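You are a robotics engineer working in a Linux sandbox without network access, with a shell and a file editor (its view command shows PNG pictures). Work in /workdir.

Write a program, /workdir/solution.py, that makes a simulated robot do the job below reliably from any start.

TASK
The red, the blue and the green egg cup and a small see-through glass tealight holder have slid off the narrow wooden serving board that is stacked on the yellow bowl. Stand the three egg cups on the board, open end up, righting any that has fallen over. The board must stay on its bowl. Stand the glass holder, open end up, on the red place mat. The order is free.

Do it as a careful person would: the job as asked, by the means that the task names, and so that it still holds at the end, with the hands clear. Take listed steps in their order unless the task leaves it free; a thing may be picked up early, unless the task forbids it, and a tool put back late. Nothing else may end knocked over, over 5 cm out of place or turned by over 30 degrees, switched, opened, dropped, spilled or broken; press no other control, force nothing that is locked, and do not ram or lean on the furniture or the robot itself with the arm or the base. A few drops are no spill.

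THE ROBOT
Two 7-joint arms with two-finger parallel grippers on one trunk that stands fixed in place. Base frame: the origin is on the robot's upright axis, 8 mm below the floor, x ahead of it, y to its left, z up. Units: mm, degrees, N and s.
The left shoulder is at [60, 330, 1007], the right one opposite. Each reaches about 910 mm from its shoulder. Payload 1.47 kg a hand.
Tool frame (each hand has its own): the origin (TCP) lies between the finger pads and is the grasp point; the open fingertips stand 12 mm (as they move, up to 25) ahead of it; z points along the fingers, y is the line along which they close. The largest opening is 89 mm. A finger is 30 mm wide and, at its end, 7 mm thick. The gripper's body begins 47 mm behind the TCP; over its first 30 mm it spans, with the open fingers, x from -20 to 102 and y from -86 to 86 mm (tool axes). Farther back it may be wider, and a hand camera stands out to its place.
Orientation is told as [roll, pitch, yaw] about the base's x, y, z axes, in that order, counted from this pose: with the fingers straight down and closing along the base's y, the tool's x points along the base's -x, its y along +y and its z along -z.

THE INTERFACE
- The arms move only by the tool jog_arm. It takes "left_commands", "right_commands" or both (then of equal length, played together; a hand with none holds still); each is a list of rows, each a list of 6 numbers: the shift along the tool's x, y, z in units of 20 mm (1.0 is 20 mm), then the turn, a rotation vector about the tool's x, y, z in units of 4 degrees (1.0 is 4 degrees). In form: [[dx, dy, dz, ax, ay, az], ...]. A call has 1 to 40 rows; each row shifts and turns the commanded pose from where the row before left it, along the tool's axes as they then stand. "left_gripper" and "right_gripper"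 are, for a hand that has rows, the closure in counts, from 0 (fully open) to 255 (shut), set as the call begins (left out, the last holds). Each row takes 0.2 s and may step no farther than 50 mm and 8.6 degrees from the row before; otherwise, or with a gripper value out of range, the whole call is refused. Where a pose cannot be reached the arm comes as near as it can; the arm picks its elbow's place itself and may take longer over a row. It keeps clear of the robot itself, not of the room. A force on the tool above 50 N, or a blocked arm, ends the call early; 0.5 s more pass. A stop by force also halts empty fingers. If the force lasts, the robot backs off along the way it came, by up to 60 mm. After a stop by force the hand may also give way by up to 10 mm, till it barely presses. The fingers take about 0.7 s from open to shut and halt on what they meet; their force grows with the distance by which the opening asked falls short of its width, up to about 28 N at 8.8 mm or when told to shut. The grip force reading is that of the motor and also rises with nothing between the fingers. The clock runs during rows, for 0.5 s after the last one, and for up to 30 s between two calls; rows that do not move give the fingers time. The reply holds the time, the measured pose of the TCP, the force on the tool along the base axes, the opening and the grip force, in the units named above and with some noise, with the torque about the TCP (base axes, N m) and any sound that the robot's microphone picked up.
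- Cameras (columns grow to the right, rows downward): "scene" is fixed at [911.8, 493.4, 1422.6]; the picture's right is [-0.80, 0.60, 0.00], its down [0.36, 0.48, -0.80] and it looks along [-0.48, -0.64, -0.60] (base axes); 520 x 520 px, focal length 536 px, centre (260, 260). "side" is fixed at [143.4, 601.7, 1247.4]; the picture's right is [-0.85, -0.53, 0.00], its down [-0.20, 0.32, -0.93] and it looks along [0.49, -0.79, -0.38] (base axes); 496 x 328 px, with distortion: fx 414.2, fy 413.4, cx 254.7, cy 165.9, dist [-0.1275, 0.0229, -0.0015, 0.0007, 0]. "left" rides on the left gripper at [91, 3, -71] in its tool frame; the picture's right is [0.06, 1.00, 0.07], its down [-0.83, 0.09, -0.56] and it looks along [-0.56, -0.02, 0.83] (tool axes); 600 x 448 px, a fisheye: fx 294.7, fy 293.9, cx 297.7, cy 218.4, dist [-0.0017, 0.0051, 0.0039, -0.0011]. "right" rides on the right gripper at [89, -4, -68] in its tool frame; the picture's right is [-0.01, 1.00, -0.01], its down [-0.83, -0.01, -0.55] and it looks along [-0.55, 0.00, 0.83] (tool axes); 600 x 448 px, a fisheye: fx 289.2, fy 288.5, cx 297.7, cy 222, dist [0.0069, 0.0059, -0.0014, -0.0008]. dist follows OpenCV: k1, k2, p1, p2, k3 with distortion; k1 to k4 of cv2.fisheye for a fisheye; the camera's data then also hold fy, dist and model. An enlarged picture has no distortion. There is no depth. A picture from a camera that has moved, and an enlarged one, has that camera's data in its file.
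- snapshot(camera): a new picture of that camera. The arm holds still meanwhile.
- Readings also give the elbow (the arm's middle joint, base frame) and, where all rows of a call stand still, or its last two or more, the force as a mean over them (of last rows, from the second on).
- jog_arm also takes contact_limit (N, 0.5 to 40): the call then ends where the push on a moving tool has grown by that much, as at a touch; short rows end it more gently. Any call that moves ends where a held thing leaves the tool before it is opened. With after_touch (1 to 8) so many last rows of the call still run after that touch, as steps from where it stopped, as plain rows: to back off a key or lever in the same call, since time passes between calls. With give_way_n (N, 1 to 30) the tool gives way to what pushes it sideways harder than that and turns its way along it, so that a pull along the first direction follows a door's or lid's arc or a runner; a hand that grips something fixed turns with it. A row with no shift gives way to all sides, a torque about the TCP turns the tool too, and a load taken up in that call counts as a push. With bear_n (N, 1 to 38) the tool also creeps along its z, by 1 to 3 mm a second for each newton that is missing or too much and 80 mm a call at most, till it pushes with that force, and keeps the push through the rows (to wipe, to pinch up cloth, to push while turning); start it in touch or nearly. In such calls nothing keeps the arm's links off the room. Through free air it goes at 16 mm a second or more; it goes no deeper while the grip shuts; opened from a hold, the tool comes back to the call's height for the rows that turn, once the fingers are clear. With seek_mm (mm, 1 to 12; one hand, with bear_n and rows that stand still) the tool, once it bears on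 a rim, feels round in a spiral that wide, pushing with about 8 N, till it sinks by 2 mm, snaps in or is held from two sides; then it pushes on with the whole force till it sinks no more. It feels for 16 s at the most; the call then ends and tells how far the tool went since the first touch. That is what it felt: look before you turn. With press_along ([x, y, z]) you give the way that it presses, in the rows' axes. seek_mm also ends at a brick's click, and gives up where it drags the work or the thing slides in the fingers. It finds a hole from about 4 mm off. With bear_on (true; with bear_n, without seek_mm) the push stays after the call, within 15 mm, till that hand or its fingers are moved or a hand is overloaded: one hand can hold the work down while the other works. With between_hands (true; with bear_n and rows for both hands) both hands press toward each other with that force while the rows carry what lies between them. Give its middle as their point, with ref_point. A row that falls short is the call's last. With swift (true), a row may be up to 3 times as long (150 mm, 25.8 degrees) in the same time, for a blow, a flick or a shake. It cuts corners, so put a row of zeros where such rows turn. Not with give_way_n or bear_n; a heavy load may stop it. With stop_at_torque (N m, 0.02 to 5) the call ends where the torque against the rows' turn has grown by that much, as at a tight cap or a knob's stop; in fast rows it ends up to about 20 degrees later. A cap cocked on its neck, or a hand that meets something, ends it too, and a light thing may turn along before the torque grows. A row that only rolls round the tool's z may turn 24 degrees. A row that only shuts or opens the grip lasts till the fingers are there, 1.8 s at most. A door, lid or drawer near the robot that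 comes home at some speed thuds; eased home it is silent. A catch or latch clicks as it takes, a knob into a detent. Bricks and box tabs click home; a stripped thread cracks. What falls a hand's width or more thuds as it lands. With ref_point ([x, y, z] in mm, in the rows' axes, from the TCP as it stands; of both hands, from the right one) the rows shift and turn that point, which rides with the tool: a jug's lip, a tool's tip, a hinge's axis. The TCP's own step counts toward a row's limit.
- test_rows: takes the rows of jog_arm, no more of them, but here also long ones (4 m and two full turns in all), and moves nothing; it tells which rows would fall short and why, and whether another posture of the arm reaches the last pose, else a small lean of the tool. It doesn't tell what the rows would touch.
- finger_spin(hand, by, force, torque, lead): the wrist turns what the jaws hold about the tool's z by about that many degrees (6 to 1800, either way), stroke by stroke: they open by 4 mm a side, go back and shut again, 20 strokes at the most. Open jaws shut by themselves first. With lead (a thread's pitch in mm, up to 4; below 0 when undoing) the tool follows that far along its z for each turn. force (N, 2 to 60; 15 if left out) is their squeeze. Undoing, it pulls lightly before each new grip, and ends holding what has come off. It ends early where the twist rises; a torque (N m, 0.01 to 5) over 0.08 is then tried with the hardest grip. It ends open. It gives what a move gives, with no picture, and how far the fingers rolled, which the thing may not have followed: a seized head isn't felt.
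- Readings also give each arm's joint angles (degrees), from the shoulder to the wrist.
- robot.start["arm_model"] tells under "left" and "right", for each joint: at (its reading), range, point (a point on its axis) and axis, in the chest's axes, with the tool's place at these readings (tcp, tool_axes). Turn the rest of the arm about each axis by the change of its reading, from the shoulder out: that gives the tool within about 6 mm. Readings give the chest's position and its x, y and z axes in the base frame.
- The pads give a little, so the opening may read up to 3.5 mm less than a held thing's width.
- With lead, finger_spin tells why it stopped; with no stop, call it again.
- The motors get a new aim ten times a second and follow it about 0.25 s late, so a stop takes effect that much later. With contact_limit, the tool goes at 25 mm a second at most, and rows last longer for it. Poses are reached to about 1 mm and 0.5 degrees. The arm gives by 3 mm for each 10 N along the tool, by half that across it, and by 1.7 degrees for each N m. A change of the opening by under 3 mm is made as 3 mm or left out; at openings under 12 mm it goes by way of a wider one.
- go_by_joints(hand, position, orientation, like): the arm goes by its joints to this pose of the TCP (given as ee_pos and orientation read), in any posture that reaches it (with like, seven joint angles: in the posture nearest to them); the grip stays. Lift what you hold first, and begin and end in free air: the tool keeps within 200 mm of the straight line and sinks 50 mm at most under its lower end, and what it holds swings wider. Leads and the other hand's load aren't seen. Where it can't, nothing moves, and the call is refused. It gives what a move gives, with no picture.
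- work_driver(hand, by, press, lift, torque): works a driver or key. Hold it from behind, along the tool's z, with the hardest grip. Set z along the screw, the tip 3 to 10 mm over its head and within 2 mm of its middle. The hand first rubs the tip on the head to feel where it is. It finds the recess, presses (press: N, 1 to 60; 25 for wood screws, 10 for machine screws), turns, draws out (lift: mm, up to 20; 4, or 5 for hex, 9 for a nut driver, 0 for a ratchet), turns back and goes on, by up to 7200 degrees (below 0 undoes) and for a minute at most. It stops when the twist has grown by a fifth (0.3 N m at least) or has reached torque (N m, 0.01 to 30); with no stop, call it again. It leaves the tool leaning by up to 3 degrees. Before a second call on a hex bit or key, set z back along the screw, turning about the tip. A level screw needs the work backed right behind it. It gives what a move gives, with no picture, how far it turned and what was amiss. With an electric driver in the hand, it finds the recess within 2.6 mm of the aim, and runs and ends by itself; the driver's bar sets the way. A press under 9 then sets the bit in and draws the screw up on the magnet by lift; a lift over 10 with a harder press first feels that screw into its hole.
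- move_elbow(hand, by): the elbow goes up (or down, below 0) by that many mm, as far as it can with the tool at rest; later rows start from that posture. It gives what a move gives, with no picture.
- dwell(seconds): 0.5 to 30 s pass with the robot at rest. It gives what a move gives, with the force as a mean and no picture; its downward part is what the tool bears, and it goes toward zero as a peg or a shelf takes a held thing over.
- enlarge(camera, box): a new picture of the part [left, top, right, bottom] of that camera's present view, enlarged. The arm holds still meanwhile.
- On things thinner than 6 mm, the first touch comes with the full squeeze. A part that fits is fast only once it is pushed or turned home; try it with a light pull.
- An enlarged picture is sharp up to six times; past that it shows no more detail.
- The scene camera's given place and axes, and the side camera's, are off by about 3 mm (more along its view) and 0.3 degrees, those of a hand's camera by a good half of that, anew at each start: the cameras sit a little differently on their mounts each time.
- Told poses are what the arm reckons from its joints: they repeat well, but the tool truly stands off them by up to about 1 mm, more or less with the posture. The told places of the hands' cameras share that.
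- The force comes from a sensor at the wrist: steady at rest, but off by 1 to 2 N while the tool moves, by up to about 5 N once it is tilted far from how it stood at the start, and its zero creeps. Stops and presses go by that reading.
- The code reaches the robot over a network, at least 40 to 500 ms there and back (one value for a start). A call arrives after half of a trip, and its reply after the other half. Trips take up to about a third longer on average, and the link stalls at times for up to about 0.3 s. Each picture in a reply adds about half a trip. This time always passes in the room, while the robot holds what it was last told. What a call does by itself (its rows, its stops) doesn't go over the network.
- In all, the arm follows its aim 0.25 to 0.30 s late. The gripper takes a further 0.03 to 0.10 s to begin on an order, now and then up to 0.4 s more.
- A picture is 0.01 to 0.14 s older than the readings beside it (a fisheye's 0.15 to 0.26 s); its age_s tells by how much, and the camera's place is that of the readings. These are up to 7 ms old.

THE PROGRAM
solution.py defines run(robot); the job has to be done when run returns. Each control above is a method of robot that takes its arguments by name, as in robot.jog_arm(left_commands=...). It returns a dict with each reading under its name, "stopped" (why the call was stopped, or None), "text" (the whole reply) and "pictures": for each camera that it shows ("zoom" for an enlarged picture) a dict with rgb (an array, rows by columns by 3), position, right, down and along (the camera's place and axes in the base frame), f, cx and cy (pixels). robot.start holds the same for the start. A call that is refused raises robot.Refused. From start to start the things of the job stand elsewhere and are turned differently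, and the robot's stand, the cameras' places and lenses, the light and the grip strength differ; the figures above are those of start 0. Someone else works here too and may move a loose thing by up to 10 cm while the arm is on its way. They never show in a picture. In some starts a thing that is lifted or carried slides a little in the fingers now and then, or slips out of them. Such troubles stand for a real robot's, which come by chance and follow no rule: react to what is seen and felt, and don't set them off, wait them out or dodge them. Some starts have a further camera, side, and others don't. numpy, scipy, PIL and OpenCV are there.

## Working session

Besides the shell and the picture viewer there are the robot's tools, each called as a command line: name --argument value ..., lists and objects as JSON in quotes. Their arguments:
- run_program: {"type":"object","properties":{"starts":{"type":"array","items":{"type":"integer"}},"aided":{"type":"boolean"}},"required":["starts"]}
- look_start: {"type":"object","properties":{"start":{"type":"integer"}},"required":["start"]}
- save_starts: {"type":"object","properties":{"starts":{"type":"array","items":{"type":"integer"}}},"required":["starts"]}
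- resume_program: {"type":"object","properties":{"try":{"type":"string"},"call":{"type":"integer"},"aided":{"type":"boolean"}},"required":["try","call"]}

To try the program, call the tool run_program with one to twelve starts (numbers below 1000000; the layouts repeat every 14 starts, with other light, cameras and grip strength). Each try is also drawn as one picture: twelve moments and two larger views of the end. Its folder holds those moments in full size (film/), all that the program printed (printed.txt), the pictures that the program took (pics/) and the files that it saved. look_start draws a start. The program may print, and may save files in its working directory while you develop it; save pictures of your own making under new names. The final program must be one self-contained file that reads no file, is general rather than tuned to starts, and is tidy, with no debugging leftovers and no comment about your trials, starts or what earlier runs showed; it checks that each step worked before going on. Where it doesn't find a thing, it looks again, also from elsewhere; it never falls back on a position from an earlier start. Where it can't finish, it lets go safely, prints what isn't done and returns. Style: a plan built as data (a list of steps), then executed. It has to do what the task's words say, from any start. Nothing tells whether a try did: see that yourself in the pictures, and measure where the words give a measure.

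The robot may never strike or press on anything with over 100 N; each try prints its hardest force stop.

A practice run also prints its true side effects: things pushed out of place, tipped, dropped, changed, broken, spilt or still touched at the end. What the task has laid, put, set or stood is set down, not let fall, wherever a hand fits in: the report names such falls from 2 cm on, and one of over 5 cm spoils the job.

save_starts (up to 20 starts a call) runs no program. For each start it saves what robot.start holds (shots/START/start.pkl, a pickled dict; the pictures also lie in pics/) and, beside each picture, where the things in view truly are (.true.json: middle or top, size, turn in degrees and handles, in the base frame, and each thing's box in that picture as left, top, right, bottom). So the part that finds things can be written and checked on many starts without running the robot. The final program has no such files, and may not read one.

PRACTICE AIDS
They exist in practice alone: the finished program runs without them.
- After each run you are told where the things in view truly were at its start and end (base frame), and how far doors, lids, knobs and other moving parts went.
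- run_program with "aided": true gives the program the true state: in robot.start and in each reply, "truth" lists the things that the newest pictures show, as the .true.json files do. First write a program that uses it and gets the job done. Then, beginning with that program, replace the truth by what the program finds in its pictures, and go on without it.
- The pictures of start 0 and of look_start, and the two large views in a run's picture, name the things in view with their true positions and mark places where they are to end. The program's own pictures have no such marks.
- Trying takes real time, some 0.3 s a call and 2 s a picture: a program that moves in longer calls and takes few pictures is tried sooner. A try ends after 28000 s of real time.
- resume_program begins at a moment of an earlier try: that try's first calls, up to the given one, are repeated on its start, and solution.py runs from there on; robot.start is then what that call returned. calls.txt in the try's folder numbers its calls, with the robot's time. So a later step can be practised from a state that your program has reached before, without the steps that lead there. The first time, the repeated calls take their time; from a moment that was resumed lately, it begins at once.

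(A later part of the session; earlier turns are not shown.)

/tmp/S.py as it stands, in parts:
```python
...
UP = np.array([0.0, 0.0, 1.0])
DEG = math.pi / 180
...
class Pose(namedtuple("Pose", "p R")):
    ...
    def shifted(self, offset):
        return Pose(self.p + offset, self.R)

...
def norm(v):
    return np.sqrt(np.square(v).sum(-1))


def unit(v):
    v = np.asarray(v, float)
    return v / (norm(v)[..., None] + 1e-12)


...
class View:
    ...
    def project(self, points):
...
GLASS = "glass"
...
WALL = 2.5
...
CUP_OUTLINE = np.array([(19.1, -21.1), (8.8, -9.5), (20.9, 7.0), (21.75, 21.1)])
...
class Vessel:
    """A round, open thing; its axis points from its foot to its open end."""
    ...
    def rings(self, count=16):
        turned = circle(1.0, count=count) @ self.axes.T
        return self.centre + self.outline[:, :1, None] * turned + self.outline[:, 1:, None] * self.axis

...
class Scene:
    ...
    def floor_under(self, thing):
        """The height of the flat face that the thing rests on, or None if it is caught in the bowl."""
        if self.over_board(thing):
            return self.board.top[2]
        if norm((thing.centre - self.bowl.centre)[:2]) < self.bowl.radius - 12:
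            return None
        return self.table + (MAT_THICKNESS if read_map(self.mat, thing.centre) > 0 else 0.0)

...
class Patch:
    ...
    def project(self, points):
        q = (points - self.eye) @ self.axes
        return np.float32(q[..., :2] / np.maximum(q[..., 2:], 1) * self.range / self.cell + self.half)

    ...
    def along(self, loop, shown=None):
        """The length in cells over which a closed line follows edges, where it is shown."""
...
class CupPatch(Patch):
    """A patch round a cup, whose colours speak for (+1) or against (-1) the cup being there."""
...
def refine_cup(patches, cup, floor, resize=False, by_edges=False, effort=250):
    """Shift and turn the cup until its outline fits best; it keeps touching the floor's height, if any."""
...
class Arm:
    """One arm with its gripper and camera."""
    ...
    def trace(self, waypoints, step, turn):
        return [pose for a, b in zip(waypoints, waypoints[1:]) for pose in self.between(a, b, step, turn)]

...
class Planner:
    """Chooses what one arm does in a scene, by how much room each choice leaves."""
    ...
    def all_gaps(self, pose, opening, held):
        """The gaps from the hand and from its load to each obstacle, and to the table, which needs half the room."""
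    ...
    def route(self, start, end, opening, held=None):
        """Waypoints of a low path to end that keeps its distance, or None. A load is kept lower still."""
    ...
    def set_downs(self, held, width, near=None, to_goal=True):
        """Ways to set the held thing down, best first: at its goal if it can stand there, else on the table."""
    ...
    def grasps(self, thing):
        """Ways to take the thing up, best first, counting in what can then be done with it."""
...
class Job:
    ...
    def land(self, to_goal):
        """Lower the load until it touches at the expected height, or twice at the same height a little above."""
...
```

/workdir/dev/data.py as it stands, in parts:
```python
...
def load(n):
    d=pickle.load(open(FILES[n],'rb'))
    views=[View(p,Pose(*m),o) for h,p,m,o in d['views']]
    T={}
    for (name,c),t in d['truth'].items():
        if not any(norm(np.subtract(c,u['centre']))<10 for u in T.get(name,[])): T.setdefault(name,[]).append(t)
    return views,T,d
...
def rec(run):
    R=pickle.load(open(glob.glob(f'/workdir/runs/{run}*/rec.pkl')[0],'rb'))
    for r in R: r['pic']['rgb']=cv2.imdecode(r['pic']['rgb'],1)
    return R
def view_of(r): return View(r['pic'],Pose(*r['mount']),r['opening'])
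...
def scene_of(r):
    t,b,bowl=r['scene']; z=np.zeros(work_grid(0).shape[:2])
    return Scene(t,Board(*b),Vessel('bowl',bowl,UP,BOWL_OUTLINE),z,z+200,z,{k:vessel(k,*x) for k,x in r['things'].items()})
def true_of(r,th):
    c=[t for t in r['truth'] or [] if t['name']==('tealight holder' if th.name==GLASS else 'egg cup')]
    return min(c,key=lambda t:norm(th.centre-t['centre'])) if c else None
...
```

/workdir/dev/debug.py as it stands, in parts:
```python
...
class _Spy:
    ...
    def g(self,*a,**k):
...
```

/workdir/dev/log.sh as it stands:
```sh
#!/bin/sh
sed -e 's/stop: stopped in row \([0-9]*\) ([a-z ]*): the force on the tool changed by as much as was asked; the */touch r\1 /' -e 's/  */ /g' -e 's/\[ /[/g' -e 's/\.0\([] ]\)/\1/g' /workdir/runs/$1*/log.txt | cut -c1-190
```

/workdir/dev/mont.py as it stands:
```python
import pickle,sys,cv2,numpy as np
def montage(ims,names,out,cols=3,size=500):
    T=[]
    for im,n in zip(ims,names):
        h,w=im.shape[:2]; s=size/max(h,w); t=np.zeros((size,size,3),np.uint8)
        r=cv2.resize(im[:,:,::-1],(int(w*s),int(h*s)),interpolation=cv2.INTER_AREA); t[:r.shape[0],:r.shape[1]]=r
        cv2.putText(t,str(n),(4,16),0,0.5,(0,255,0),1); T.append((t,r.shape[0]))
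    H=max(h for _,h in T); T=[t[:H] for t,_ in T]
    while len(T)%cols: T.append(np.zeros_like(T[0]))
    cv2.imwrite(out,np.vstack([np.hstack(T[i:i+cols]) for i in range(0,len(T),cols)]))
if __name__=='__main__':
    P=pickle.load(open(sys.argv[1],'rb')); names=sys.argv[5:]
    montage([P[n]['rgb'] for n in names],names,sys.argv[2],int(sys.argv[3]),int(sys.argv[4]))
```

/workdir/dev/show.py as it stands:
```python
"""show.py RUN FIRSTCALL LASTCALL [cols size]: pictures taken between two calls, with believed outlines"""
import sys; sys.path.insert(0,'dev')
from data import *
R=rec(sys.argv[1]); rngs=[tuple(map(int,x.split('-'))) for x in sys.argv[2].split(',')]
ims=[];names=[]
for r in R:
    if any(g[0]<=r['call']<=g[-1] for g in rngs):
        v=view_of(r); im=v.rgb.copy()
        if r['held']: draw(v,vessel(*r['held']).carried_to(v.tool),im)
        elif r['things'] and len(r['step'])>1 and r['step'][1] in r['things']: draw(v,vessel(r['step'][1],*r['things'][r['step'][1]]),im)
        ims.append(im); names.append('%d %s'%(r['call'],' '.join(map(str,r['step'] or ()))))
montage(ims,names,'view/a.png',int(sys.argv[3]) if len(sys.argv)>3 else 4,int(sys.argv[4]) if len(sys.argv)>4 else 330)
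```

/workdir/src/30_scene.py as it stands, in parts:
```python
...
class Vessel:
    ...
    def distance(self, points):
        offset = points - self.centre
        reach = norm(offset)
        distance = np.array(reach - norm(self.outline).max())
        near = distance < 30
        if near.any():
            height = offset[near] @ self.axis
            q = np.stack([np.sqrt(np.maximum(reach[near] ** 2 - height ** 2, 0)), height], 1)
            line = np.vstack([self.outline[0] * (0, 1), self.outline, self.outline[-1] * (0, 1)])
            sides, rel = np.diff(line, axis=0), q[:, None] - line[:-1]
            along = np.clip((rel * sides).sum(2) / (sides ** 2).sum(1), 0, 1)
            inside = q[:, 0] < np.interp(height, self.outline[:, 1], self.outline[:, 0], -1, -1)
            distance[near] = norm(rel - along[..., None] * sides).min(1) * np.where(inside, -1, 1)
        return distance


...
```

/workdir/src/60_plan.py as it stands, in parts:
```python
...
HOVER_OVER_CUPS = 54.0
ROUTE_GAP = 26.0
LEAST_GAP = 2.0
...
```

```bash
cd /workdir && cat > /tmp/r9.py <<'EOF'
import sys; sys.path.insert(0,'dev')
from data import *
np.set_printoptions(precision=0,suppress=True,linewidth=200,floatmode='fixed')
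scenes=pickle.load(open('/tmp/scenes.pkl','rb'))
for n,nm in ((9,'green'),(3,'green')):
    sc=scenes[n]; arm=Arm(types.SimpleNamespace(start=pickle.load(open(f'shots/{n}/start.pkl','rb'))),'left')
    pl=Planner(sc,arm,nm); c,g=next(pl.grasps(sc.things[nm])); c2,p=next(pl.set_downs(g.held,g.width,g.pose))
    a,b=g.pose.shifted(g.laden_way[-1]),p.pose.shifted(p.laden_way[-1])
    print([w.p for w in pl.route(a,b,g.width,g.held)],a.p)
    for pose in arm.trace([a,a.shifted(UP*(b.p[2]-a.p[2])),b],28,12*DEG): print(pose.p,np.minimum(pl.all_gaps(pose,g.width,g.held),99))
EOF
python3 /tmp/r9.py
```

```text
[array([691., 223., 974.]), array([628., -12., 974.]), array([628., -12., 932.])] [691. 223. 821.]
[691. 223. 849.] [25. 96. 83. 99. 48. 99. 54. 99. 94. 99. 34. 99. 99.]
[691. 223. 877.] [25. 99. 92. 99. 68. 99. 54. 99. 98. 99. 53. 99. 99.]
[691. 223. 904.] [25. 99. 99. 99. 90. 99. 54. 99. 99. 99. 76. 99. 99.]
[691. 223. 932.] [28. 99. 99. 99. 99. 99. 54. 99. 99. 99. 99. 99. 99.]
[684. 197. 932.] [36. 99. 93. 99. 99. 99. 49. 99. 94. 99. 97. 99. 99.]
[677. 171. 932.] [21. 94. 72. 99. 99. 99. 54. 87. 73. 99. 98. 99. 99.]
[670. 145. 932.] [22. 81. 54. 99. 99. 99. 62. 73. 52. 99. 99. 99. 99.]
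[663. 119. 932.] [29. 71. 39. 99. 99. 99. 72. 61. 34. 99. 99. 99. 99.]
[656.  92. 932.] [37. 66. 31. 99. 99. 99. 78. 55. 32. 99. 99. 99. 99.]
[649.  66. 932.] [46. 66. 30. 99. 99. 99. 87. 54. 31. 99. 99. 99. 99.]
[642.  40. 932.] [58. 66. 30. 99. 99. 99. 99. 54. 32. 99. 99. 99. 99.]
[635.  14. 932.] [77. 66. 30. 99. 99. 99. 99. 54. 31. 99. 99. 99. 99.]
[628. -12. 932.] [99. 66. 31. 99. 99. 99. 99. 54. 34. 99. 99. 99. 99.]
[array([737., 263., 819.]), array([ 737.,  263., 1012.]), array([ 683.,   70., 1012.]), array([683.,  70., 930.])] [737. 223. 819.]
[737. 223. 847.] [19. 23. 85. 99. 31. 44. 60. 32. 96. 99. 15. 40. 99.]
[737. 223. 874.] [19. 27. 92. 99. 54. 65. 60. 34. 99. 99. 38. 58. 99.]
[737. 223. 902.] [19. 46. 99. 99. 80. 89. 60. 43. 99. 99. 64. 80. 99.]
[737. 223. 930.] [20. 72. 99. 99. 99. 99. 60. 64. 99. 99. 91. 99. 99.]
[728. 197. 930.] [25. 68. 92. 99. 99. 99. 58. 55. 96. 99. 90. 99. 99.]
[719. 172. 930.] [ 2. 68. 71. 99. 99. 99. 52. 54. 74. 99. 91. 99. 99.]
[710. 146. 930.] [-3. 68. 52. 99. 99. 99. 55. 54. 53. 99. 97. 99. 99.]
[701. 121. 930.] [-1. 68. 37. 99. 99. 99. 63. 54. 34. 99. 99. 99. 99.]
[692.  95. 930.] [24. 68. 30. 99. 99. 99. 76. 54. 31. 99. 99. 99. 99.]
[683.  70. 930.] [35. 68. 31. 99. 99. 99. 93. 54. 34. 99. 99. 99. 99.]
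```

```bash
cd /workdir && sed -i 's/^ROUTE_GAP = 26.0/ROUTE_GAP = 20.0/' src/60_plan.py && sed -i 's/near = distance < 30/near = distance < 25/' src/30_scene.py && dev/build.sh dev/debug.py
```

```text
(no output)
```

run_program --starts '[423,421,434,436,437,438,440,443]' --aided true

```text
start 423: the program ran to its end; ended at 394 s after 155 calls; force stops 0; side effects: none; picture: runs/018_start423/film.png
truly, at the start (base frame, mm): egg cup middle [733.0, 221.0, 773.0], turned 47.0 degrees; serving board middle [685.0, 17.0, 836.0], turned -87.0 degrees; egg cup middle [655.0, 221.0, 773.0], turned -169.0 degrees; egg cup middle [694.0, 205.0, 773.0], turned -87.0 degrees; tealight holder middle [564.0, -108.0, 781.0], turned 93.0 degrees; place mat middle [733.0, -384.0, 753.0], its own corners [[546.0, -177.0, 753.0], [589.0, -622.0, 753.0], [920.0, -590.0, 753.0], [878.0, -145.0, 753.0]], 100% lying open; enamel bowl middle [689.0, 16.0, 793.0], turned -95.0 degrees
truly, at the end (base frame, mm): egg cup middle [682.0, 71.0, 860.0], turned 55.0 degrees; serving board middle [685.0, 17.0, 836.0], turned -87.0 degrees; egg cup middle [688.0, -37.0, 860.0], turned 160.0 degrees; egg cup middle [687.0, 15.0, 860.0], turned -83.0 degrees; tealight holder middle [713.0, -360.0, 782.0], turned 32.0 degrees; place mat middle [733.0, -384.0, 753.0], its own corners [[546.0, -177.0, 753.0], [589.0, -622.0, 753.0], [920.0, -590.0, 753.0], [878.0, -145.0, 753.0]], 100% lying open
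truly, parts that move: coffee mill crank turns from 0 (shut) to 360 (open) degrees: -0 at the start, -0 to -0 on the way, -0 at the end; coffee mill drawer slides from 0 (shut) to 85 (open) mm: 0 at the start, 0 to 0 on the way, 0 at the end; lighter button slides from 0 (shut) to 5 (open) mm: -0 at the start, -0 to -0 on the way, -0 at the end; kitchen scale tare button slides from 0 (shut) to 2 (open) mm: -0 at the start, -0 to -0 on the way, -0 at the end
Setback: the glass one is not where it was expected.

start 421: the program ran to its end; ended at 314 s after 129 calls; force stops 0; side effects: none; picture: runs/018_start421/film.png
truly, at the start (base frame, mm): egg cup middle [493.0, 187.0, 773.0], turned -122.0 degrees; serving board middle [618.0, 72.0, 836.0], turned -73.0 degrees; egg cup middle [502.0, 616.0, 773.0], turned 20.0 degrees; egg cup middle [667.0, 271.0, 772.0], turned 29.0 degrees; tealight holder middle [523.0, -93.0, 782.0], turned -84.0 degrees; place mat middle [695.0, -348.0, 753.0], its own corners [[494.0, -154.0, 754.0], [566.0, -596.0, 754.0], [895.0, -542.0, 754.0], [823.0, -101.0, 754.0]], 100% lying open; enamel bowl middle [622.0, 71.0, 793.0], turned -83.0 degrees
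truly, at the end (base frame, mm): egg cup middle [618.0, 72.0, 860.0], turned 170.0 degrees; serving board middle [618.0, 72.0, 836.0], turned -73.0 degrees; egg cup middle [634.0, 18.0, 860.0], turned -39.0 degrees; egg cup middle [603.0, 123.0, 860.0], turned 38.0 degrees; tealight holder middle [672.0, -337.0, 783.0], turned -112.0 degrees; place mat middle [695.0, -348.0, 753.0], its own corners [[494.0, -154.0, 754.0], [566.0, -596.0, 754.0], [895.0, -542.0, 754.0], [823.0, -101.0, 754.0]], 100% lying open; lighter button middle [671.0, 473.0, 778.0], slid to -0.0 (shut 0.0, open 5.0); gas lighter middle [690.0, 441.0, 764.0], turned -58.0 degrees
truly, parts that move: coffee mill crank turns from 0 (shut) to 360 (open) degrees: -0 at the start, -0 to -0 on the way, -0 at the end; coffee mill drawer slides from 0 (shut) to 85 (open) mm: 0 at the start, 0 to 0 on the way, 0 at the end; lighter button slides from 0 (shut) to 5 (open) mm: -0 at the start, -0 to -0 on the way, -0 at the end; kitchen scale tare button slides from 0 (shut) to 2 (open) mm: -0 at the start, -0 to -0 on the way, -0 at the end

start 434: the program ran to its end; ended at 416 s after 176 calls; force stops 0; side effects: none; picture: runs/018_start434/film.png
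truly, at the start (base frame, mm): egg cup middle [666.0, 156.0, 778.0], turned 135.0 degrees; serving board middle [643.0, -43.0, 841.0], turned 101.0 degrees; egg cup middle [552.0, 132.0, 778.0], turned 146.0 degrees; egg cup middle [724.0, 39.0, 777.0], turned 51.0 degrees; tealight holder middle [536.0, -168.0, 787.0], turned -99.0 degrees; place mat middle [658.0, -461.0, 759.0], its own corners [[495.0, -235.0, 759.0], [488.0, -682.0, 759.0], [821.0, -687.0, 759.0], [828.0, -240.0, 759.0]], 100% lying open; enamel bowl middle [645.0, -44.0, 798.0], turned -82.0 degrees
truly, at the end (base frame, mm): egg cup middle [644.0, -43.0, 865.0], turned 49.0 degrees; serving board middle [643.0, -43.0, 841.0], turned 101.0 degrees; egg cup middle [655.0, -96.0, 865.0], turned 127.0 degrees; egg cup middle [632.0, 13.0, 865.0], turned 34.0 degrees; tealight holder middle [641.0, -474.0, 788.0], turned -137.0 degrees; place mat middle [658.0, -461.0, 759.0], its own corners [[495.0, -235.0, 759.0], [488.0, -682.0, 759.0], [821.0, -687.0, 759.0], [828.0, -240.0, 759.0]], 100% lying open
truly, parts that move: coffee mill crank turns from 0 (shut) to 360 (open) degrees: -0 at the start, -0 to -0 on the way, -0 at the end; coffee mill drawer slides from 0 (shut) to 85 (open) mm: 0 at the start, 0 to 0 on the way, 0 at the end; lighter button slides from 0 (shut) to 5 (open) mm: -0 at the start, -0 to -0 on the way, -0 at the end; kitchen scale tare button slides from 0 (shut) to 2 (open) mm: -0 at the start, -0 to -0 on the way, -0 at the end
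Setback: the green one is not where it was expected.

start 436: the program ran to its end; ended at 661 s after 233 calls; force stops 0; side effects: none; picture: runs/018_start436/film.png
truly, at the start (base frame, mm): egg cup middle [486.0, 148.0, 763.0], turned 68.0 degrees; serving board middle [634.0, 14.0, 824.0], turned -87.0 degrees; egg cup middle [449.0, 538.0, 763.0], turned 127.0 degrees; egg cup middle [620.0, 239.0, 762.0], turned 92.0 degrees; tealight holder middle [518.0, -132.0, 769.0], turned -87.0 degrees; place mat middle [679.0, -394.0, 741.0], its own corners [[486.0, -192.0, 741.0], [541.0, -636.0, 741.0], [872.0, -595.0, 741.0], [816.0, -151.0, 741.0]], 100% lying open; enamel bowl middle [630.0, 17.0, 781.0], turned -87.0 degrees
truly, at the end (base frame, mm): egg cup middle [635.0, 19.0, 849.0], turned 55.0 degrees; serving board middle [634.0, 14.0, 824.0], turned -87.0 degrees; egg cup middle [639.0, -35.0, 849.0], turned -4.0 degrees; egg cup middle [633.0, 69.0, 849.0], turned -138.0 degrees; tealight holder middle [660.0, -396.0, 770.0], turned -109.0 degrees; place mat middle [679.0, -394.0, 741.0], its own corners [[486.0, -192.0, 741.0], [541.0, -636.0, 741.0], [872.0, -595.0, 741.0], [816.0, -151.0, 741.0]], 100% lying open; lighter button middle [684.0, 420.0, 766.0], slid to -0.0 (shut 0.0, open 5.0); gas lighter middle [705.0, 389.0, 751.0], turned -55.0 degrees
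truly, parts that move: coffee mill crank turns from 0 (shut) to 360 (open) degrees: -0 at the start, -0 to -0 on the way, -0 at the end; coffee mill drawer slides from 0 (shut) to 85 (open) mm: 0 at the start, 0 to 0 on the way, 0 at the end; lighter button slides from 0 (shut) to 5 (open) mm: -0 at the start, -0 to -0 on the way, -0 at the end; kitchen scale tare button slides from 0 (shut) to 2 (open) mm: -0 at the start, -0 to -0 on the way, -0 at the end

start 437: the program ran to its end; ended at 337 s after 132 calls; force stops 0; side effects: none; picture: runs/018_start437/film.png
truly, at the start (base frame, mm): egg cup middle [733.0, 221.0, 773.0], turned 47.0 degrees; serving board middle [685.0, 17.0, 836.0], turned -87.0 degrees; egg cup middle [655.0, 221.0, 773.0], turned -169.0 degrees; egg cup middle [694.0, 205.0, 773.0], turned -87.0 degrees; tealight holder middle [564.0, -108.0, 781.0], turned 93.0 degrees; place mat middle [733.0, -384.0, 753.0], its own corners [[546.0, -177.0, 753.0], [589.0, -622.0, 753.0], [920.0, -590.0, 753.0], [878.0, -145.0, 753.0]], 100% lying open; enamel bowl middle [689.0, 16.0, 793.0], turned -95.0 degrees
truly, at the end (base frame, mm): egg cup middle [685.0, 73.0, 860.0], turned 55.0 degrees; serving board middle [685.0, 17.0, 836.0], turned -87.0 degrees; egg cup middle [695.0, -41.0, 860.0], turned 165.0 degrees; egg cup middle [687.0, 19.0, 860.0], turned -68.0 degrees; tealight holder middle [711.0, -395.0, 782.0], turned 61.0 degrees; place mat middle [733.0, -384.0, 753.0], its own corners [[546.0, -177.0, 753.0], [589.0, -622.0, 753.0], [920.0, -590.0, 753.0], [878.0, -145.0, 753.0]], 100% lying open
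truly, parts that move: coffee mill crank turns from 0 (shut) to 360 (open) degrees: -0 at the start, -0 to -0 on the way, -0 at the end; coffee mill drawer slides from 0 (shut) to 85 (open) mm: 0 at the start, 0 to 0 on the way, 0 at the end; lighter button slides from 0 (shut) to 5 (open) mm: -0 at the start, -0 to -0 on the way, -0 at the end

start 438: the program ran to its end; ended at 342 s after 132 calls; force stops 0; side effects: none; picture: runs/018_start438/film.png
truly, at the start (base frame, mm): egg cup middle [473.0, 64.0, 778.0], turned 79.0 degrees; serving board middle [611.0, 24.0, 840.0], turned -104.0 degrees; egg cup middle [698.0, 198.0, 778.0], turned -65.0 degrees; egg cup middle [674.0, 324.0, 776.0], turned -48.0 degrees; tealight holder middle [503.0, -118.0, 785.0], turned -77.0 degrees; place mat middle [652.0, -388.0, 757.0], its own corners [[469.0, -177.0, 757.0], [502.0, -623.0, 757.0], [834.0, -598.0, 757.0], [802.0, -153.0, 757.0]], 100% lying open
truly, at the end (base frame, mm): egg cup middle [601.0, -24.0, 864.0], turned 86.0 degrees; serving board middle [611.0, 24.0, 840.0], turned -104.0 degrees; egg cup middle [616.0, 31.0, 864.0], turned -96.0 degrees; egg cup middle [626.0, 86.0, 864.0], turned 37.0 degrees; tealight holder middle [653.0, -392.0, 786.0], turned -116.0 degrees; place mat middle [652.0, -388.0, 757.0], its own corners [[469.0, -177.0, 757.0], [502.0, -623.0, 757.0], [834.0, -598.0, 757.0], [802.0, -153.0, 757.0]], 100% lying open; lighter button middle [716.0, 502.0, 781.0], slid to -0.0 (shut 0.0, open 5.0); gas lighter middle [721.0, 465.0, 767.0], turned -83.0 degrees
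truly, parts that move: coffee mill crank turns from 0 (shut) to 360 (open) degrees: -0 at the start, -0 to -0 on the way, -0 at the end; coffee mill drawer slides from 0 (shut) to 85 (open) mm: 0 at the start, 0 to 0 on the way, 0 at the end; lighter button slides from 0 (shut) to 5 (open) mm: -0 at the start, -0 to -0 on the way, -0 at the end; kitchen scale tare button slides from 0 (shut) to 2 (open) mm: -0 at the start, -0 to -0 on the way, -0 at the end

start 440: the program ran to its end; ended at 316 s after 129 calls; force stops 0; side effects: none; picture: runs/018_start440/film.png
truly, at the start (base frame, mm): egg cup middle [528.0, 309.0, 762.0], turned -102.0 degrees; serving board middle [668.0, 63.0, 825.0], turned 68.0 degrees; egg cup middle [687.0, 428.0, 762.0], turned -67.0 degrees; egg cup middle [656.0, 408.0, 769.0], turned -121.0 degrees; tealight holder middle [573.0, -78.0, 770.0], turned -86.0 degrees; place mat middle [733.0, -347.0, 742.0], its own corners [[541.0, -145.0, 742.0], [595.0, -589.0, 742.0], [925.0, -549.0, 742.0], [872.0, -105.0, 742.0]], 100% lying open
truly, at the end (base frame, mm): egg cup middle [668.0, 68.0, 848.0], turned 160.0 degrees; serving board middle [668.0, 63.0, 825.0], turned 68.0 degrees; egg cup middle [689.0, 118.0, 848.0], turned -60.0 degrees; egg cup middle [647.0, 18.0, 848.0], turned -164.0 degrees; tealight holder middle [709.0, -314.0, 771.0], turned -175.0 degrees; place mat middle [733.0, -347.0, 742.0], its own corners [[541.0, -145.0, 742.0], [595.0, -589.0, 742.0], [925.0, -549.0, 742.0], [872.0, -105.0, 742.0]], 100% lying open; lighter button middle [726.0, 481.0, 766.0], slid to -0.0 (shut 0.0, open 5.0); gas lighter middle [744.0, 448.0, 752.0], turned -61.0 degrees
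truly, parts that move: coffee mill crank turns from 0 (shut) to 360 (open) degrees: -0 at the start, -0 to -0 on the way, -0 at the end; coffee mill drawer slides from 0 (shut) to 85 (open) mm: 0 at the start, 0 to 0 on the way, 0 at the end; lighter button slides from 0 (shut) to 5 (open) mm: -0 at the start, -0 to -0 on the way, -0 at the end; kitchen scale tare button slides from 0 (shut) to 2 (open) mm: -0 at the start, -0 to -0 on the way, -0 at the end

start 443: the program ran to its end; ended at 351 s after 129 calls; force stops 0; side effects: none; picture: runs/018_start443/film.png
truly, at the start (base frame, mm): egg cup middle [690.0, 221.0, 775.0], turned -173.0 degrees; serving board middle [597.0, 38.0, 838.0], turned 121.0 degrees; egg cup middle [507.0, 208.0, 775.0], turned 10.0 degrees; egg cup middle [620.0, 204.0, 775.0], turned -88.0 degrees; tealight holder middle [553.0, -102.0, 783.0], turned 170.0 degrees; place mat middle [647.0, -379.0, 755.0], its own corners [[464.0, -168.0, 755.0], [497.0, -614.0, 755.0], [829.0, -589.0, 755.0], [796.0, -144.0, 755.0]], 100% lying open; enamel bowl middle [597.0, 33.0, 794.0], turned -87.0 degrees
truly, at the end (base frame, mm): egg cup middle [571.0, 84.0, 862.0], turned 158.0 degrees; serving board middle [597.0, 38.0, 838.0], turned 121.0 degrees; egg cup middle [599.0, 37.0, 862.0], turned -6.0 degrees; egg cup middle [624.0, -11.0, 862.0], turned -111.0 degrees; tealight holder middle [649.0, -383.0, 784.0], turned 141.0 degrees; place mat middle [647.0, -379.0, 755.0], its own corners [[464.0, -168.0, 755.0], [497.0, -614.0, 755.0], [829.0, -589.0, 755.0], [796.0, -144.0, 755.0]], 100% lying open; lighter button middle [678.0, 452.0, 779.0], slid to -0.0 (shut 0.0, open 5.0); gas lighter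 middle [688.0, 416.0, 765.0], turned -75.0 degrees
truly, parts that move: coffee mill crank turns from 0 (shut) to 360 (open) degrees: -0 at the start, -0 to -0 on the way, -0 at the end; coffee mill drawer slides from 0 (shut) to 85 (open) mm: 0 at the start, 0 to 0 on the way, 0 at the end; lighter button slides from 0 (shut) to 5 (open) mm: -0 at the start, -0 to -0 on the way, -0 at the end
```

```bash
cd /workdir; dev/log.sh 018_start423 | head -32; echo; dev/log.sh 018_start436 | cut -c1-170; python3 dev/moves.py 018; grep -h " board " runs/018*/log.txt | grep -v table
```

```text
#0 t0 survey
 table 754.6 board [687.1 19.8 841.2] 93.1 | red [696 207 776] 0 | blue [656 224 776] 0 | green [735 223 776] 0 | glass [567 -106 784] 0 cpu23
#18 t30 feel_table
 #23 touch r21 [629.7, 480.5, 776.8] [-0.3, 0.0, 0.6] 0.0
 table 752.5 [752]
#24 t68 inspect glass
 at [563.8 -106.1 781.5] tilt0 err [-0.2 1.9 0.5] tilt 0
#31 t91 pick glass
 p[563.7 -106.2 787.9] h20 t20 r0 w68+19 held[-2 0 6] [0.3 0 -0.9] gap29.2 top95 cpu0
 SETBACK the glass one is not where it was expected [543.4 -113.5 848.3] 88.8 [31.0, 11.3, -6.6, 132.4, -0.8, 16.5, 5.2]
#34 t98 survey
 table 752.5 board [687.1 19.7 839.1] 93.1 | red [697 206 774] 0 | blue [657 223 774] 0 | green [735 224 774] 0 | glass [614 -89 782] 0 cpu21
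#51 t125 inspect glass
 at [612.1 -88.9 781.5] tilt0 err [1.1 1.1 0.5] tilt 0
#57 t164 pick glass
 p[612.5 -88.8 788.7] h20 t30 r0 w68+19 held[-4 0 6] [0.5 0 -0.9] gap15.7 top92 cpu1
 at [611.7 -87.8 781.5] tilt0 err [0.7 2.2 0.5] tilt 0
 gripped 65.2 [-1.3, -0.7, 0.3] [21.2, 29.8, -1.5, 121.4, -32.9, -1.0, 33.4]
 opening 65.2
#63 t184 put glass
 p[714.3 -360.3 790.2] h-42 t30 r0 w68+19 held[-4 0 6] [0.5 0 -0.9] gap25.2 top68 cpu0
 #67 touch r20 [714.1, -359.8, 790.4] [-0.4, -0.2, -1.8] 65.2
 release dz -0.0
 at [716.7 -358.3 783] tilt0 err [3.7 1.7 1] tilt 0
#70 t201 inspect blue
 at [655.4 221.5 773.7] tilt0 err [0.4 0.5 0.7] tilt 0
#77 t212 pick blue
 p[650.8 223.2 790.2] h-20 t52 r0 w44+19 held[-10 0 14] [0.8 0 -0.6] gap18.1 top77 cpu6
 at [655.7 221.7 773.7] tilt0 err [0.7 0.7 0.7] tilt 0
 gripped 41.6 [1.1, 0.9, -0.8] [-29.2, 46.5, 41.2, 131.3, 7.2, -38.7, -38.7]
 opening 41.6
#83 t237 put blue

#0 t0 survey
 table 741.9 board [636.2 16.4 828.5] 93.1 | red [623 241 763] 180 | blue [450 538 767] 13 | green [488 150 763] 0 | glass [520 -131 771] 0 cpu24
#18 t35 feel_table
 #23 touch r22 [569.8, 360.5, 764.6] [0.0, -0.1, 0.5] 0.0
 table 740.3 [740]
#24 t75 inspect glass
 at [518.6 -132.2 769.3] tilt0 err [0.6 -0.2 0.3] tilt 0
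#31 t102 pick glass
 p[518.6 -132.2 775.3] h-20 t0 r0 w68+19 held[0 0 6] [0 0 -1] gap12.7 top99 cpu0
 at [518.1 -131.6 769.3] tilt0 err [0.1 0.4 0.3] tilt 0
 gripped 65.9 [-0.5, -0.7, 0.1] [5.0, 24.1, 18.6, 121.5, -12.9, 36.4, 52.5]
 opening 65.9
#37 t123 put glass
 p[660 -396 776.8] h-42 t0 r0 w68+19 held[0 0 6] [0 0 -1] gap94.9 top80 cpu0
 #41 touch r18 [660.5, -396.0, 776.8] [0.0, 0.0, -0.7] 65.9
 release dz -0.1
 at [662.3 -394.3 770.8] tilt0 err [2.3 1.7 0.8] tilt 0
#44 t142 inspect green
 at [487.6 149.6 762.5] tilt0 err [1.6 1.6 -0.5] tilt 0
#51 t155 pick green
 p[487.6 149.6 778.5] h40 t0 r0 w46+19 held[0 0 16] [0 0 -1] gap27.2 top102 cpu0
 at [487.3 149.4 762.5] tilt0 err [1.3 1.4 -0.5] tilt 0
 gripped 42 [-0.1, -0.1, 0.2] [4.0, 18.2, 18.6, 130.0, -10.4, 32.8, 70.7]
 opening 42.0
#57 t176 put green
 load [-0.5 0 16.8] [0 0 -1] tilt0 err [1.5 0.9 -0.6] tilt 1
 p[636.5 19.7 865.8] h33 t0 r0 w46+19 held[-0.5 0 16.8] [0 0 -1] gap19.2 top180 cpu0
 load [-0.7 0 17] [0 0 -1] tilt0 err [1 1 -1] tilt 0
 #63 touch r22 [636.8, 20.3, 865.2] [-0.3, -0.5, 0.3] 42.0
 release dz -0.6
 at [636.4 21.7 849.1] tilt0 err [1.4 2.7 0.1] tilt 0
#66 t204 inspect blue
 at [449.4 540.4 762.3] tilt0 err [0.4 2.4 -0.7] tilt 0
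#72 t215 pick blue
 p[449 539.7 778.5] h60 t10 r0 w45+11 held[-2 0 16] [0.2 0 -1] gap6.6 top102 cpu5
 at [449.2 540.3 762.3] tilt0 err [0.2 2.3 -0.7] tilt 0
 gripped 41.6 [-0.1, -0.5, 0.3] [-33.9, 11.3, 5.6, 141.8, -19.0, 19.5, 49.1]
 opening 41.6
#78 t242 put blue
 load [-1.6 0 17.8] [0.2 0 -1] tilt0 err [1 1.6 -1.3] tilt 0
 p[638.5 -34.1 866.8] h-72 t10 r0 w45+19 held[-1.6 0 17.8] [0.2 0 -1] gap17.6 top220 cpu0
 load [-2 0 18.1] [0.2 0 -1] tilt0 err [0.3 -0.7 -1.9] tilt 0
 board green ['-0.16', '0.47']
 #87 touch r21 [638.9, -35.1, 866.1] [0.0, -0.4, 0.5] 41.6
 release dz -0.7
 at [641.1 -36.9 848.9] tilt0 err [2.1 -1.9 -0.1] tilt 0
#90 t277 inspect red
 at [622.5 241 761.4] tilt0 err [2.5 2 -0.6] tilt 180
#96 t287 pick red
 p[622.5 241 777.4] h70 t0 r0 w44+19 held[0 0 16] [0 0 -1] gap25.5 top101 cpu2
 at [621 242.6 761.4] tilt0 err [1 3.6 -0.6] tilt 180
 gripped 39.1 [-0.1, -0.3, 1.1] [1.0, 33.0, 8.7, 104.7, -7.3, 42.6, 83.6]
 opening 39.1
#102 t307 put red
 load [3.9 0 13] [0 0 -1] tilt0 err [2.3 7.4 2.8] tilt 180
 p[631.9 78 861.1] h-72 t0 r0 w44+19 held[3.9 0 13] [0 0 -1] gap13.9 top175 cpu0
 load [4.6 0 12.6] [0 0 -1] tilt0 err [2.6 -7.7 3.2] tilt 180
 board blue ['0.42', '0.57'] green ['0.85', '0.73']
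 #110 touch r13 [631.8, 78.1, 865.5] [0.3, -0.5, 0.7] 39.1
 release dz 4.3
 at [634 79.9 848] tilt0 err [3 -1.1 -1] tilt 180
#113 t336 survey
 table 740.3 board [636 15.7 826.9] 93.3 | red [633 83 848] 180 | blue [641 -34 848] 0 | green [637 20 848] 0 | glass [663 -396 771] 0 cpu21
#130 t369 inspect red
 at [633.1 82.3 849.2] tilt180 err [2.1 1.3 0.2] tilt 180
#136 t402 pick red
 p[635.7 89.5 870.7] h70 t-35 r-0 w40+19 held[6 0 22] [0.6 0 0.8] gap17.9 top183 cpu1
 at [630.3 83.2 849.2] tilt180 err [-0.7 2.2 0.2] tilt 180
 gripped 39.1 [-0.8, -0.9, 0.1] [-18.3, 46.4, 41.7, 84.1, 7.1, 61.9, 80.6]
 opening 39.1
#142 t425 put red
 load [5 0 25.8] [0.6 0 0.8] tilt180 err [0 -1.3 -2.7] tilt 179
 p[577.3 323.4 771.1] h-72 t59 r0 w40+19 held[5 0 25.8] [0.6 0 0.8] gap15.9 top185 cpu0
 load [4.1 0 26.4] [0.6 0 0.8] tilt86 err [1 -2.6 -2.8] tilt 87
 #148 touch r24 [576.2, 321.7, 768.7] [-0.7, -0.3, 0.6] 39.1
 release dz -2.4
 at [587.5 300.4 761.8] tilt86 err [2.5 -0.6 0.8] tilt 88
#151 t452 inspect red
 at [587.9 302.5 761.7] tilt86 err [2.9 1.5 0.7] tilt 88
#157 t463 pick red
 p[587.9 302.5 775.7] h19 t0 r0 w44+19 held[0 0 14] [0 1 -0] gap57.2 top99 cpu1
 at [587.2 302.6 761.7] tilt86 err [2.2 1.6 0.7] tilt 88
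 gripped 44.1 [-0.1, -0.5, 0.8] [-32.7, 33.7, 38.1, 113.4, -30.3, 43.1, 42.3]
 opening 44.1
#163 t483 put red
 load [-1.2 0 16.4] [0 1 0] tilt90 err [0.7 0.7 -1.5] tilt 88
 p[586.2 300.1 779.6] h3 t0 r0 w44+19 held[-1.2 0 16.4] [0 1 0] gap54 top69 cpu0
 load [-1.4 0 16.5] [0 1 0] tilt90 err [0.9 0.3 -1.8] tilt 89
 #169 touch r28 [586.6, 300.5, 776.1] [-0.4, -0.6, 1.1] 44.1
 release dz -3.5
 at [587 301.7 761.7] tilt86 err [3 1.7 0.7] tilt 88
#172 t504 inspect red
 at [587.4 300.8 761.7] tilt86 err [3.4 0.8 0.7] tilt 88
#178 t517 pick red
 p[587.4 300.8 775.7] h5 t0 r0 w44+19 held[0 0 14] [0 1 -0] gap54.5 top99 cpu4
 at [587 301 761.7] tilt86 err [3 1 0.7] tilt 88
 gripped 44.1 [0.7, -0.5, 1.8] [-128.1, -42.7, 125.9, 111.7, 45.7, 50.2, -21.8]
 opening 44.1
#184 t541 put red
 load [-1.9 0 15.7] [0 1 0] tilt90 err [1.5 0.6 -0.4] tilt 89
 p[586.9 300.1 778.8] h3 t0 r0 w44+19 held[-1.9 0 15.7] [0 1 0] gap54 top69 cpu0
 load [-2 0 15.7] [0 1 0] tilt90 err [1.8 1.1 -0.2] tilt 89
 #190 touch r24 [587.0, 299.4, 776.7] [-0.4, -0.8, 1.1] 44.1
 release dz -2.1
 at [586 301 761.7] tilt86 err [3 2 0.7] tilt 88
#193 t561 inspect red
 at [586.7 299.6 761.7] tilt86 err [3.7 0.6 0.7] tilt 88
#199 t574 pick red
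 p[579.2 274.6 777.4] h-96 t-35 r-12 w46+19 held[-12 0 28] [0.8 -0 -0.6] gap13.3 top88 cpu3
 at [586.1 299.5 761.7] tilt86 err [3.1 0.5 0.7] tilt 88
 gripped 42.4 [0.4, -1.5, 2.6] [-119.7, -36.3, 134.3, 122.5, -24.3, 29.3, -52.9]
 opening 42.4
#205 t598 put red
 load [-14.3 0 32] [0.9 0 -0.5] tilt97 err [1.3 2 -0.3] tilt 85
 p[625.8 95 876.4] h-72 t63 r-0 w46+19 held[-14.3 0 32] [0.9 0 -0.5] gap25 top190 cpu0
 load [-16.5 0 35.3] [0.9 0 -0.5] tilt0 err [1.7 -1.7 -5] tilt 12
 board blue ['0.54', '0.57'] green ['0.23', '0.61']
 #213 touch r17 [626.5, 93.8, 878.6] [-0.8, -0.6, 0.7] 42.4
 release dz 2.2
 at [635.5 67.7 849.1] tilt0 err [2.5 -1.3 0.1] tilt 0
#216 t627 survey
 table 740.3 board [636.4 16 826.9] 93.2 | red [636 71 848] 0 | blue [641 -33 848] 0 | green [637 21 848] 0 | glass [663 -396 771] 0 cpu20
end #233 t660 cpu191
018_start423 #31-34 ('pick', 'glass') tealight holder [564.0, -108.0, 781.0] 0 -> [611.0, -90.0, 781.0] 0 50
018_start434 #51-54 ('pick', 'green') egg cup [666.0, 156.0, 778.0] 0 -> [716.0, 124.0, 778.0] 0 59
018_start440 #54-58 ('put', 'red') egg cup [687.0, 428.0, 762.0] 0 -> [690.0, 425.0, 762.0] 0 4
    board blue ['0.83', '0.76']
    board blue ['0.15', '0.79'] green ['0.81', '0.86']
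    board blue ['1.07', '0.83']
    board blue ['0.77', '0.83'] green ['-0.24', '0.57']
    board blue ['0.75', '0.66']
    board blue ['0.66', '0.55'] green ['0.29', '0.68']
    board green ['-0.16', '0.47']
    board blue ['0.42', '0.57'] green ['0.85', '0.73']
    board blue ['0.54', '0.57'] green ['0.23', '0.61']
    board blue ['0.94', '0.72']
    board blue ['0.86', '0.71'] green ['-0.20', '0.48']
    board green ['0.02', '0.58']
    board blue ['-0.02', '0.23'] green ['0.51', '0.59']
    board red ['1.08', '0.78']
    board red ['-0.14', '0.85'] green ['-0.21', '0.18']
    board red ['1.11', '0.86']
    board red ['1.11', '0.85'] green ['-0.13', '0.57']
```

```bash
cd /workdir && python3 dev/show.py 018_start436 91-113,151-160 4 380; cat dev/eval_close.py
```

```text
import sys; sys.path.insert(0,'dev')
from data import *
for run in sys.argv[1:]:
    R=rec(run); ups=[]; cur={}; held=None; line=run[:3]+run[9:]
    for r in R:
        if r['pic'].get('model')=='fisheye' or not r['step'] or len(r['step'])<2: continue
        st,nm=r['step'][:2]; v=view_of(r); sc=scene_of(r); t0=time.time()
        def rep(tag,th):
            global line
            if th is None: line+=' %s NONE'%tag; return
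            t=true_of(r,th); line+=' %s %.1f %d/%d'%(tag,norm(th.centre-t['centre']),round(th.tilt/DEG),t['tilt'])
            if tag=='I': line+=' D%+.1f'%(2*th.radius-t['size'][0])
            if nm==GLASS: line+='(%.2f)'%rim_darkness([v],th)
            elif tag!='h': line+='(%.2f)'%likeness([CupPatch(v,th,0.8,sc.hidden)],th)
        if st=='inspect':
            ups=(ups if len(ups)==1 else [])+[v]; held=None
            if len(ups)==2: print(line); line='  '+nm; cur[nm]=refit(sc,sc.things[nm],ups,True); rep('I',cur[nm])
        elif cur.get(nm) is None: continue
        elif st=='pick': rep('P',refit(sc,cur[nm],ups+[v,v],False))
        elif r['held']:
            if nm==GLASS: continue
            held=refit_load(sc,v,held or replace(vessel(*r['held']),outline=cur[nm].outline)); last=held.carried_to(v.tool); rep('h',last)
        else: rep('V',refit(sc,sc.things[nm] if nm==GLASS else settled(last,sc.floor_under(last)),[v],False))
    print(line)
```

View /workdir/view/a.png

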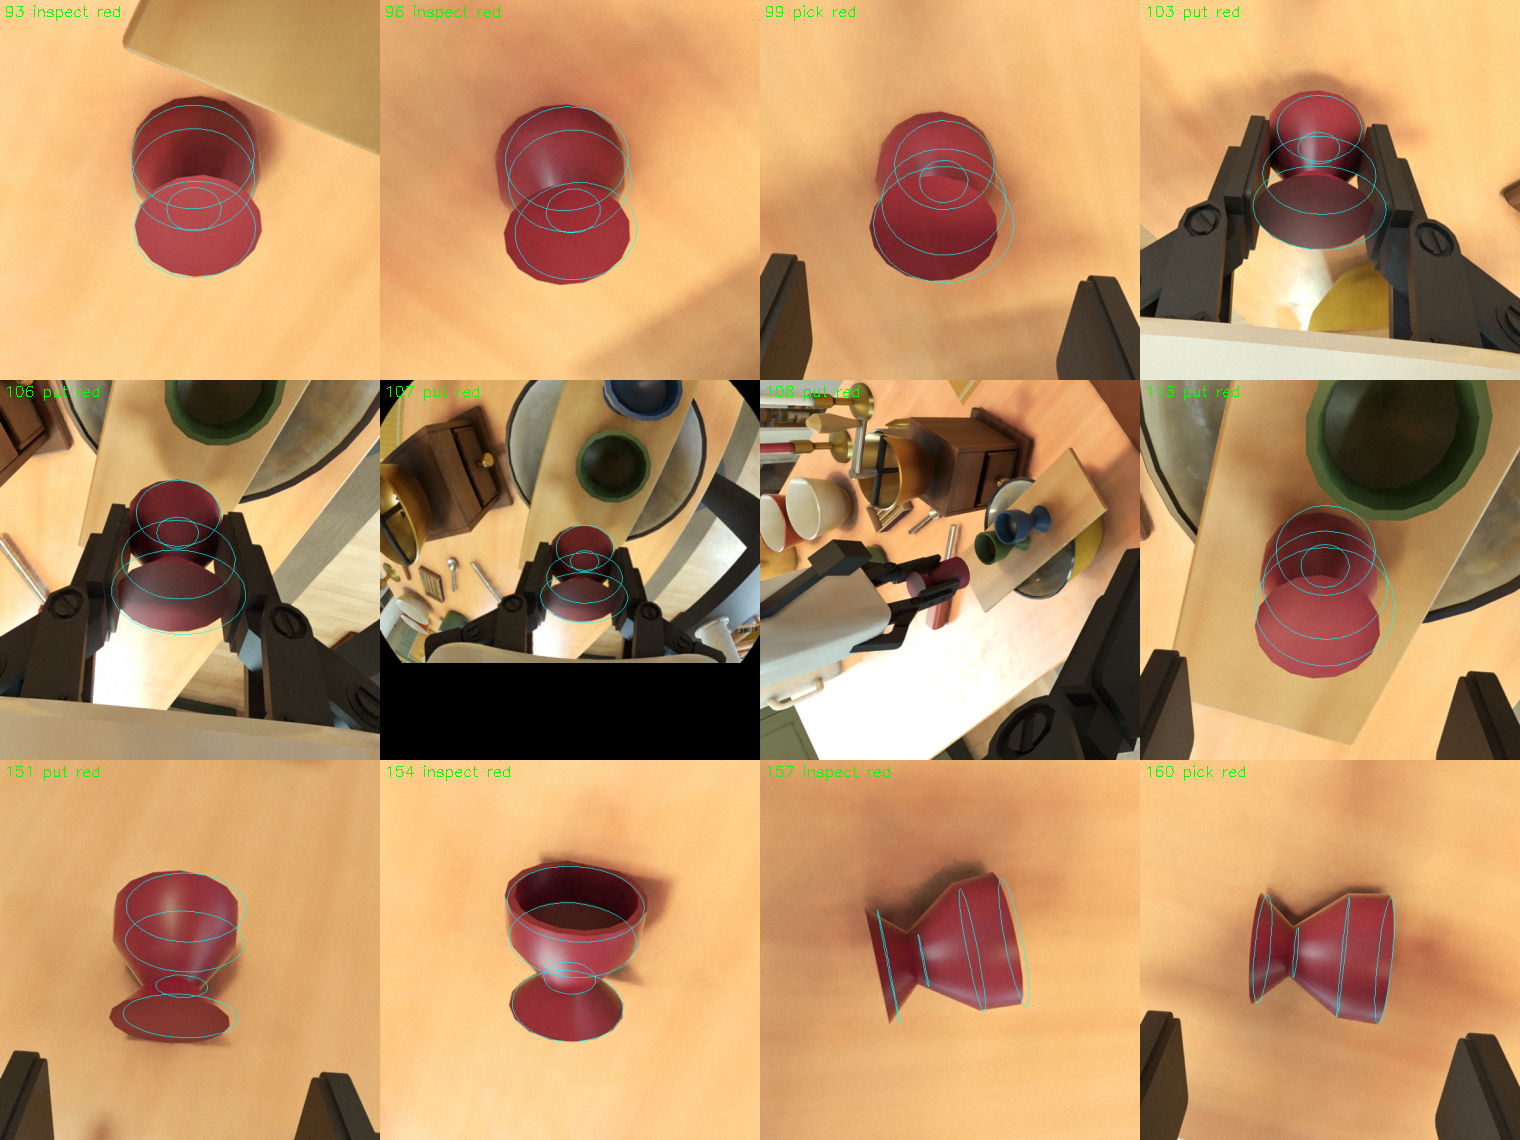

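```bash
cd /workdir && cat > dev/inspections.py <<'EOF'
"""caches every pair of inspection views of a cup in /tmp/insp"""
import sys,os; sys.path.insert(0,'/workdir/dev')
from data import *
os.makedirs('/tmp/insp',exist_ok=True)
def build():
    for d in sorted(glob.glob('/workdir/runs/*/rec.pkl')):
        run=d.split('/')[-2]
        if glob.glob(f'/tmp/insp/{run}_*') or run[:3] in('007',): continue
        R=[r for r in pickle.load(open(d,'rb')) if r['step'] and r['step'][0]=='inspect' and r['step'][1]!=GLASS and r['truth']]
        if run=='017_start423': R=R[:6]
        i=0
        while i<len(R)-1:
            a,b=R[i:i+2]
            if a['step']==b['step'] and b['call']-a['call']<8:
                pickle.dump((a,b),open(f'/tmp/insp/{run}_{b["call"]}.pkl','wb')); i+=2
            else: i+=1
def names(): return sorted(os.path.basename(f)[:-4] for f in glob.glob('/tmp/insp/*.pkl'))
def inspection(name):
    rs=pickle.load(open(f'/tmp/insp/{name}.pkl','rb'))
    for r in rs: r['pic']['rgb']=cv2.imdecode(r['pic']['rgb'],1)
    sc=scene_of(rs[1]); th=sc.things[rs[1]['step'][1]]
    return [view_of(r) for r in rs],sc,th,true_of(rs[1],th)
EOF
cat > /tmp/margins.py <<'EOF'
import sys; sys.path.insert(0,'/workdir/dev')
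from inspections import *
from multiprocessing import Pool
def one(name):
    views,sc,th,t=inspection(name)
    if t['tilt'] not in(0,180) or norm(th.centre-t['centre'])>30: return None
    floor=sc.floor_under(th); P=[CupPatch(v,th,0.8,sc.hidden) for v in views]; out=[]
    for rs in (False,True):
        for ax in ((UP,-UP) if t['tilt']==0 else (-UP,UP)):
            c=Vessel(th.name,np.array(t['centre']),ax,CUP_OUTLINE)
            c,s=refine_cup(P,c,floor,rs,True,250); out.append(s)
            if rs:
                lip=[]
                for p in P:
                    r=c.rings(24); top=r[-1] if ax[2]>0 else r[0]; L=p.project(top-WALL*unit(top-top.mean(0))); per=norm(np.roll(L,1,0)-L).sum()
                    lip.append(p.along(L)/per)
                out+=[np.mean(lip),c.radius]
    return name,th.name,t['tilt'],out
if __name__=='__main__':
    build(); res=[r for r in Pool(2).map(one,names()) if r]
    res.sort(key=lambda r:r[3][2]-r[3][5])
    for i,(n,c,t,o) in enumerate(res):
        if t or i<14: print(n,c,t,'margin %.2f resized %.2f lip %.2f/%.2f r %.1f/%.1f'%(o[0]-o[1],o[2]-o[5],o[3],o[6],o[4],o[7]))
    print(len(res))
EOF
time python3 /tmp/margins.py
```

```text
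018_start436_96 red 180 margin -0.06 resized 0.20 lip 0.31/0.61 r 22.8/22.0
018_start436_136 red 180 margin 0.00 resized 0.21 lip 0.32/0.57 r 22.9/21.8
013_start68_97 red 180 margin 0.48 resized 0.50 lip 0.49/0.46 r 21.1/22.5
017_start432_110 red 180 margin 0.54 resized 0.54 lip 0.08/0.37 r 22.8/23.1
009_start12_98 red 180 margin 0.78 resized 0.69 lip 0.34/0.40 r 22.0/22.2
013_start64_75 blue 0 margin 0.94 resized 0.91 lip 0.74/0.65 r 21.5/21.6
017_start426_102 red 0 margin 1.02 resized 1.01 lip 0.79/0.66 r 21.3/22.1
013_start64_52 green 0 margin 0.99 resized 1.02 lip 0.76/0.58 r 21.5/21.5
013_start62_75 green 0 margin 1.08 resized 1.03 lip 0.84/0.59 r 22.0/21.6
013_start62_98 blue 0 margin 1.08 resized 1.07 lip 0.83/0.65 r 21.6/21.8
008_start3_75 red 0 margin 1.17 resized 1.10 lip 0.88/0.63 r 21.7/22.4
017_start426_123 blue 0 margin 1.16 resized 1.17 lip 0.84/0.63 r 21.4/21.6
013_start64_205 red 0 margin 1.10 resized 1.20 lip 0.84/0.59 r 21.1/21.9
008_start1_126 green 0 margin 1.12 resized 1.22 lip 0.88/0.63 r 21.0/21.8
118
real	1m34.567s
user	2m37.334s
sys	0m4.082s
```

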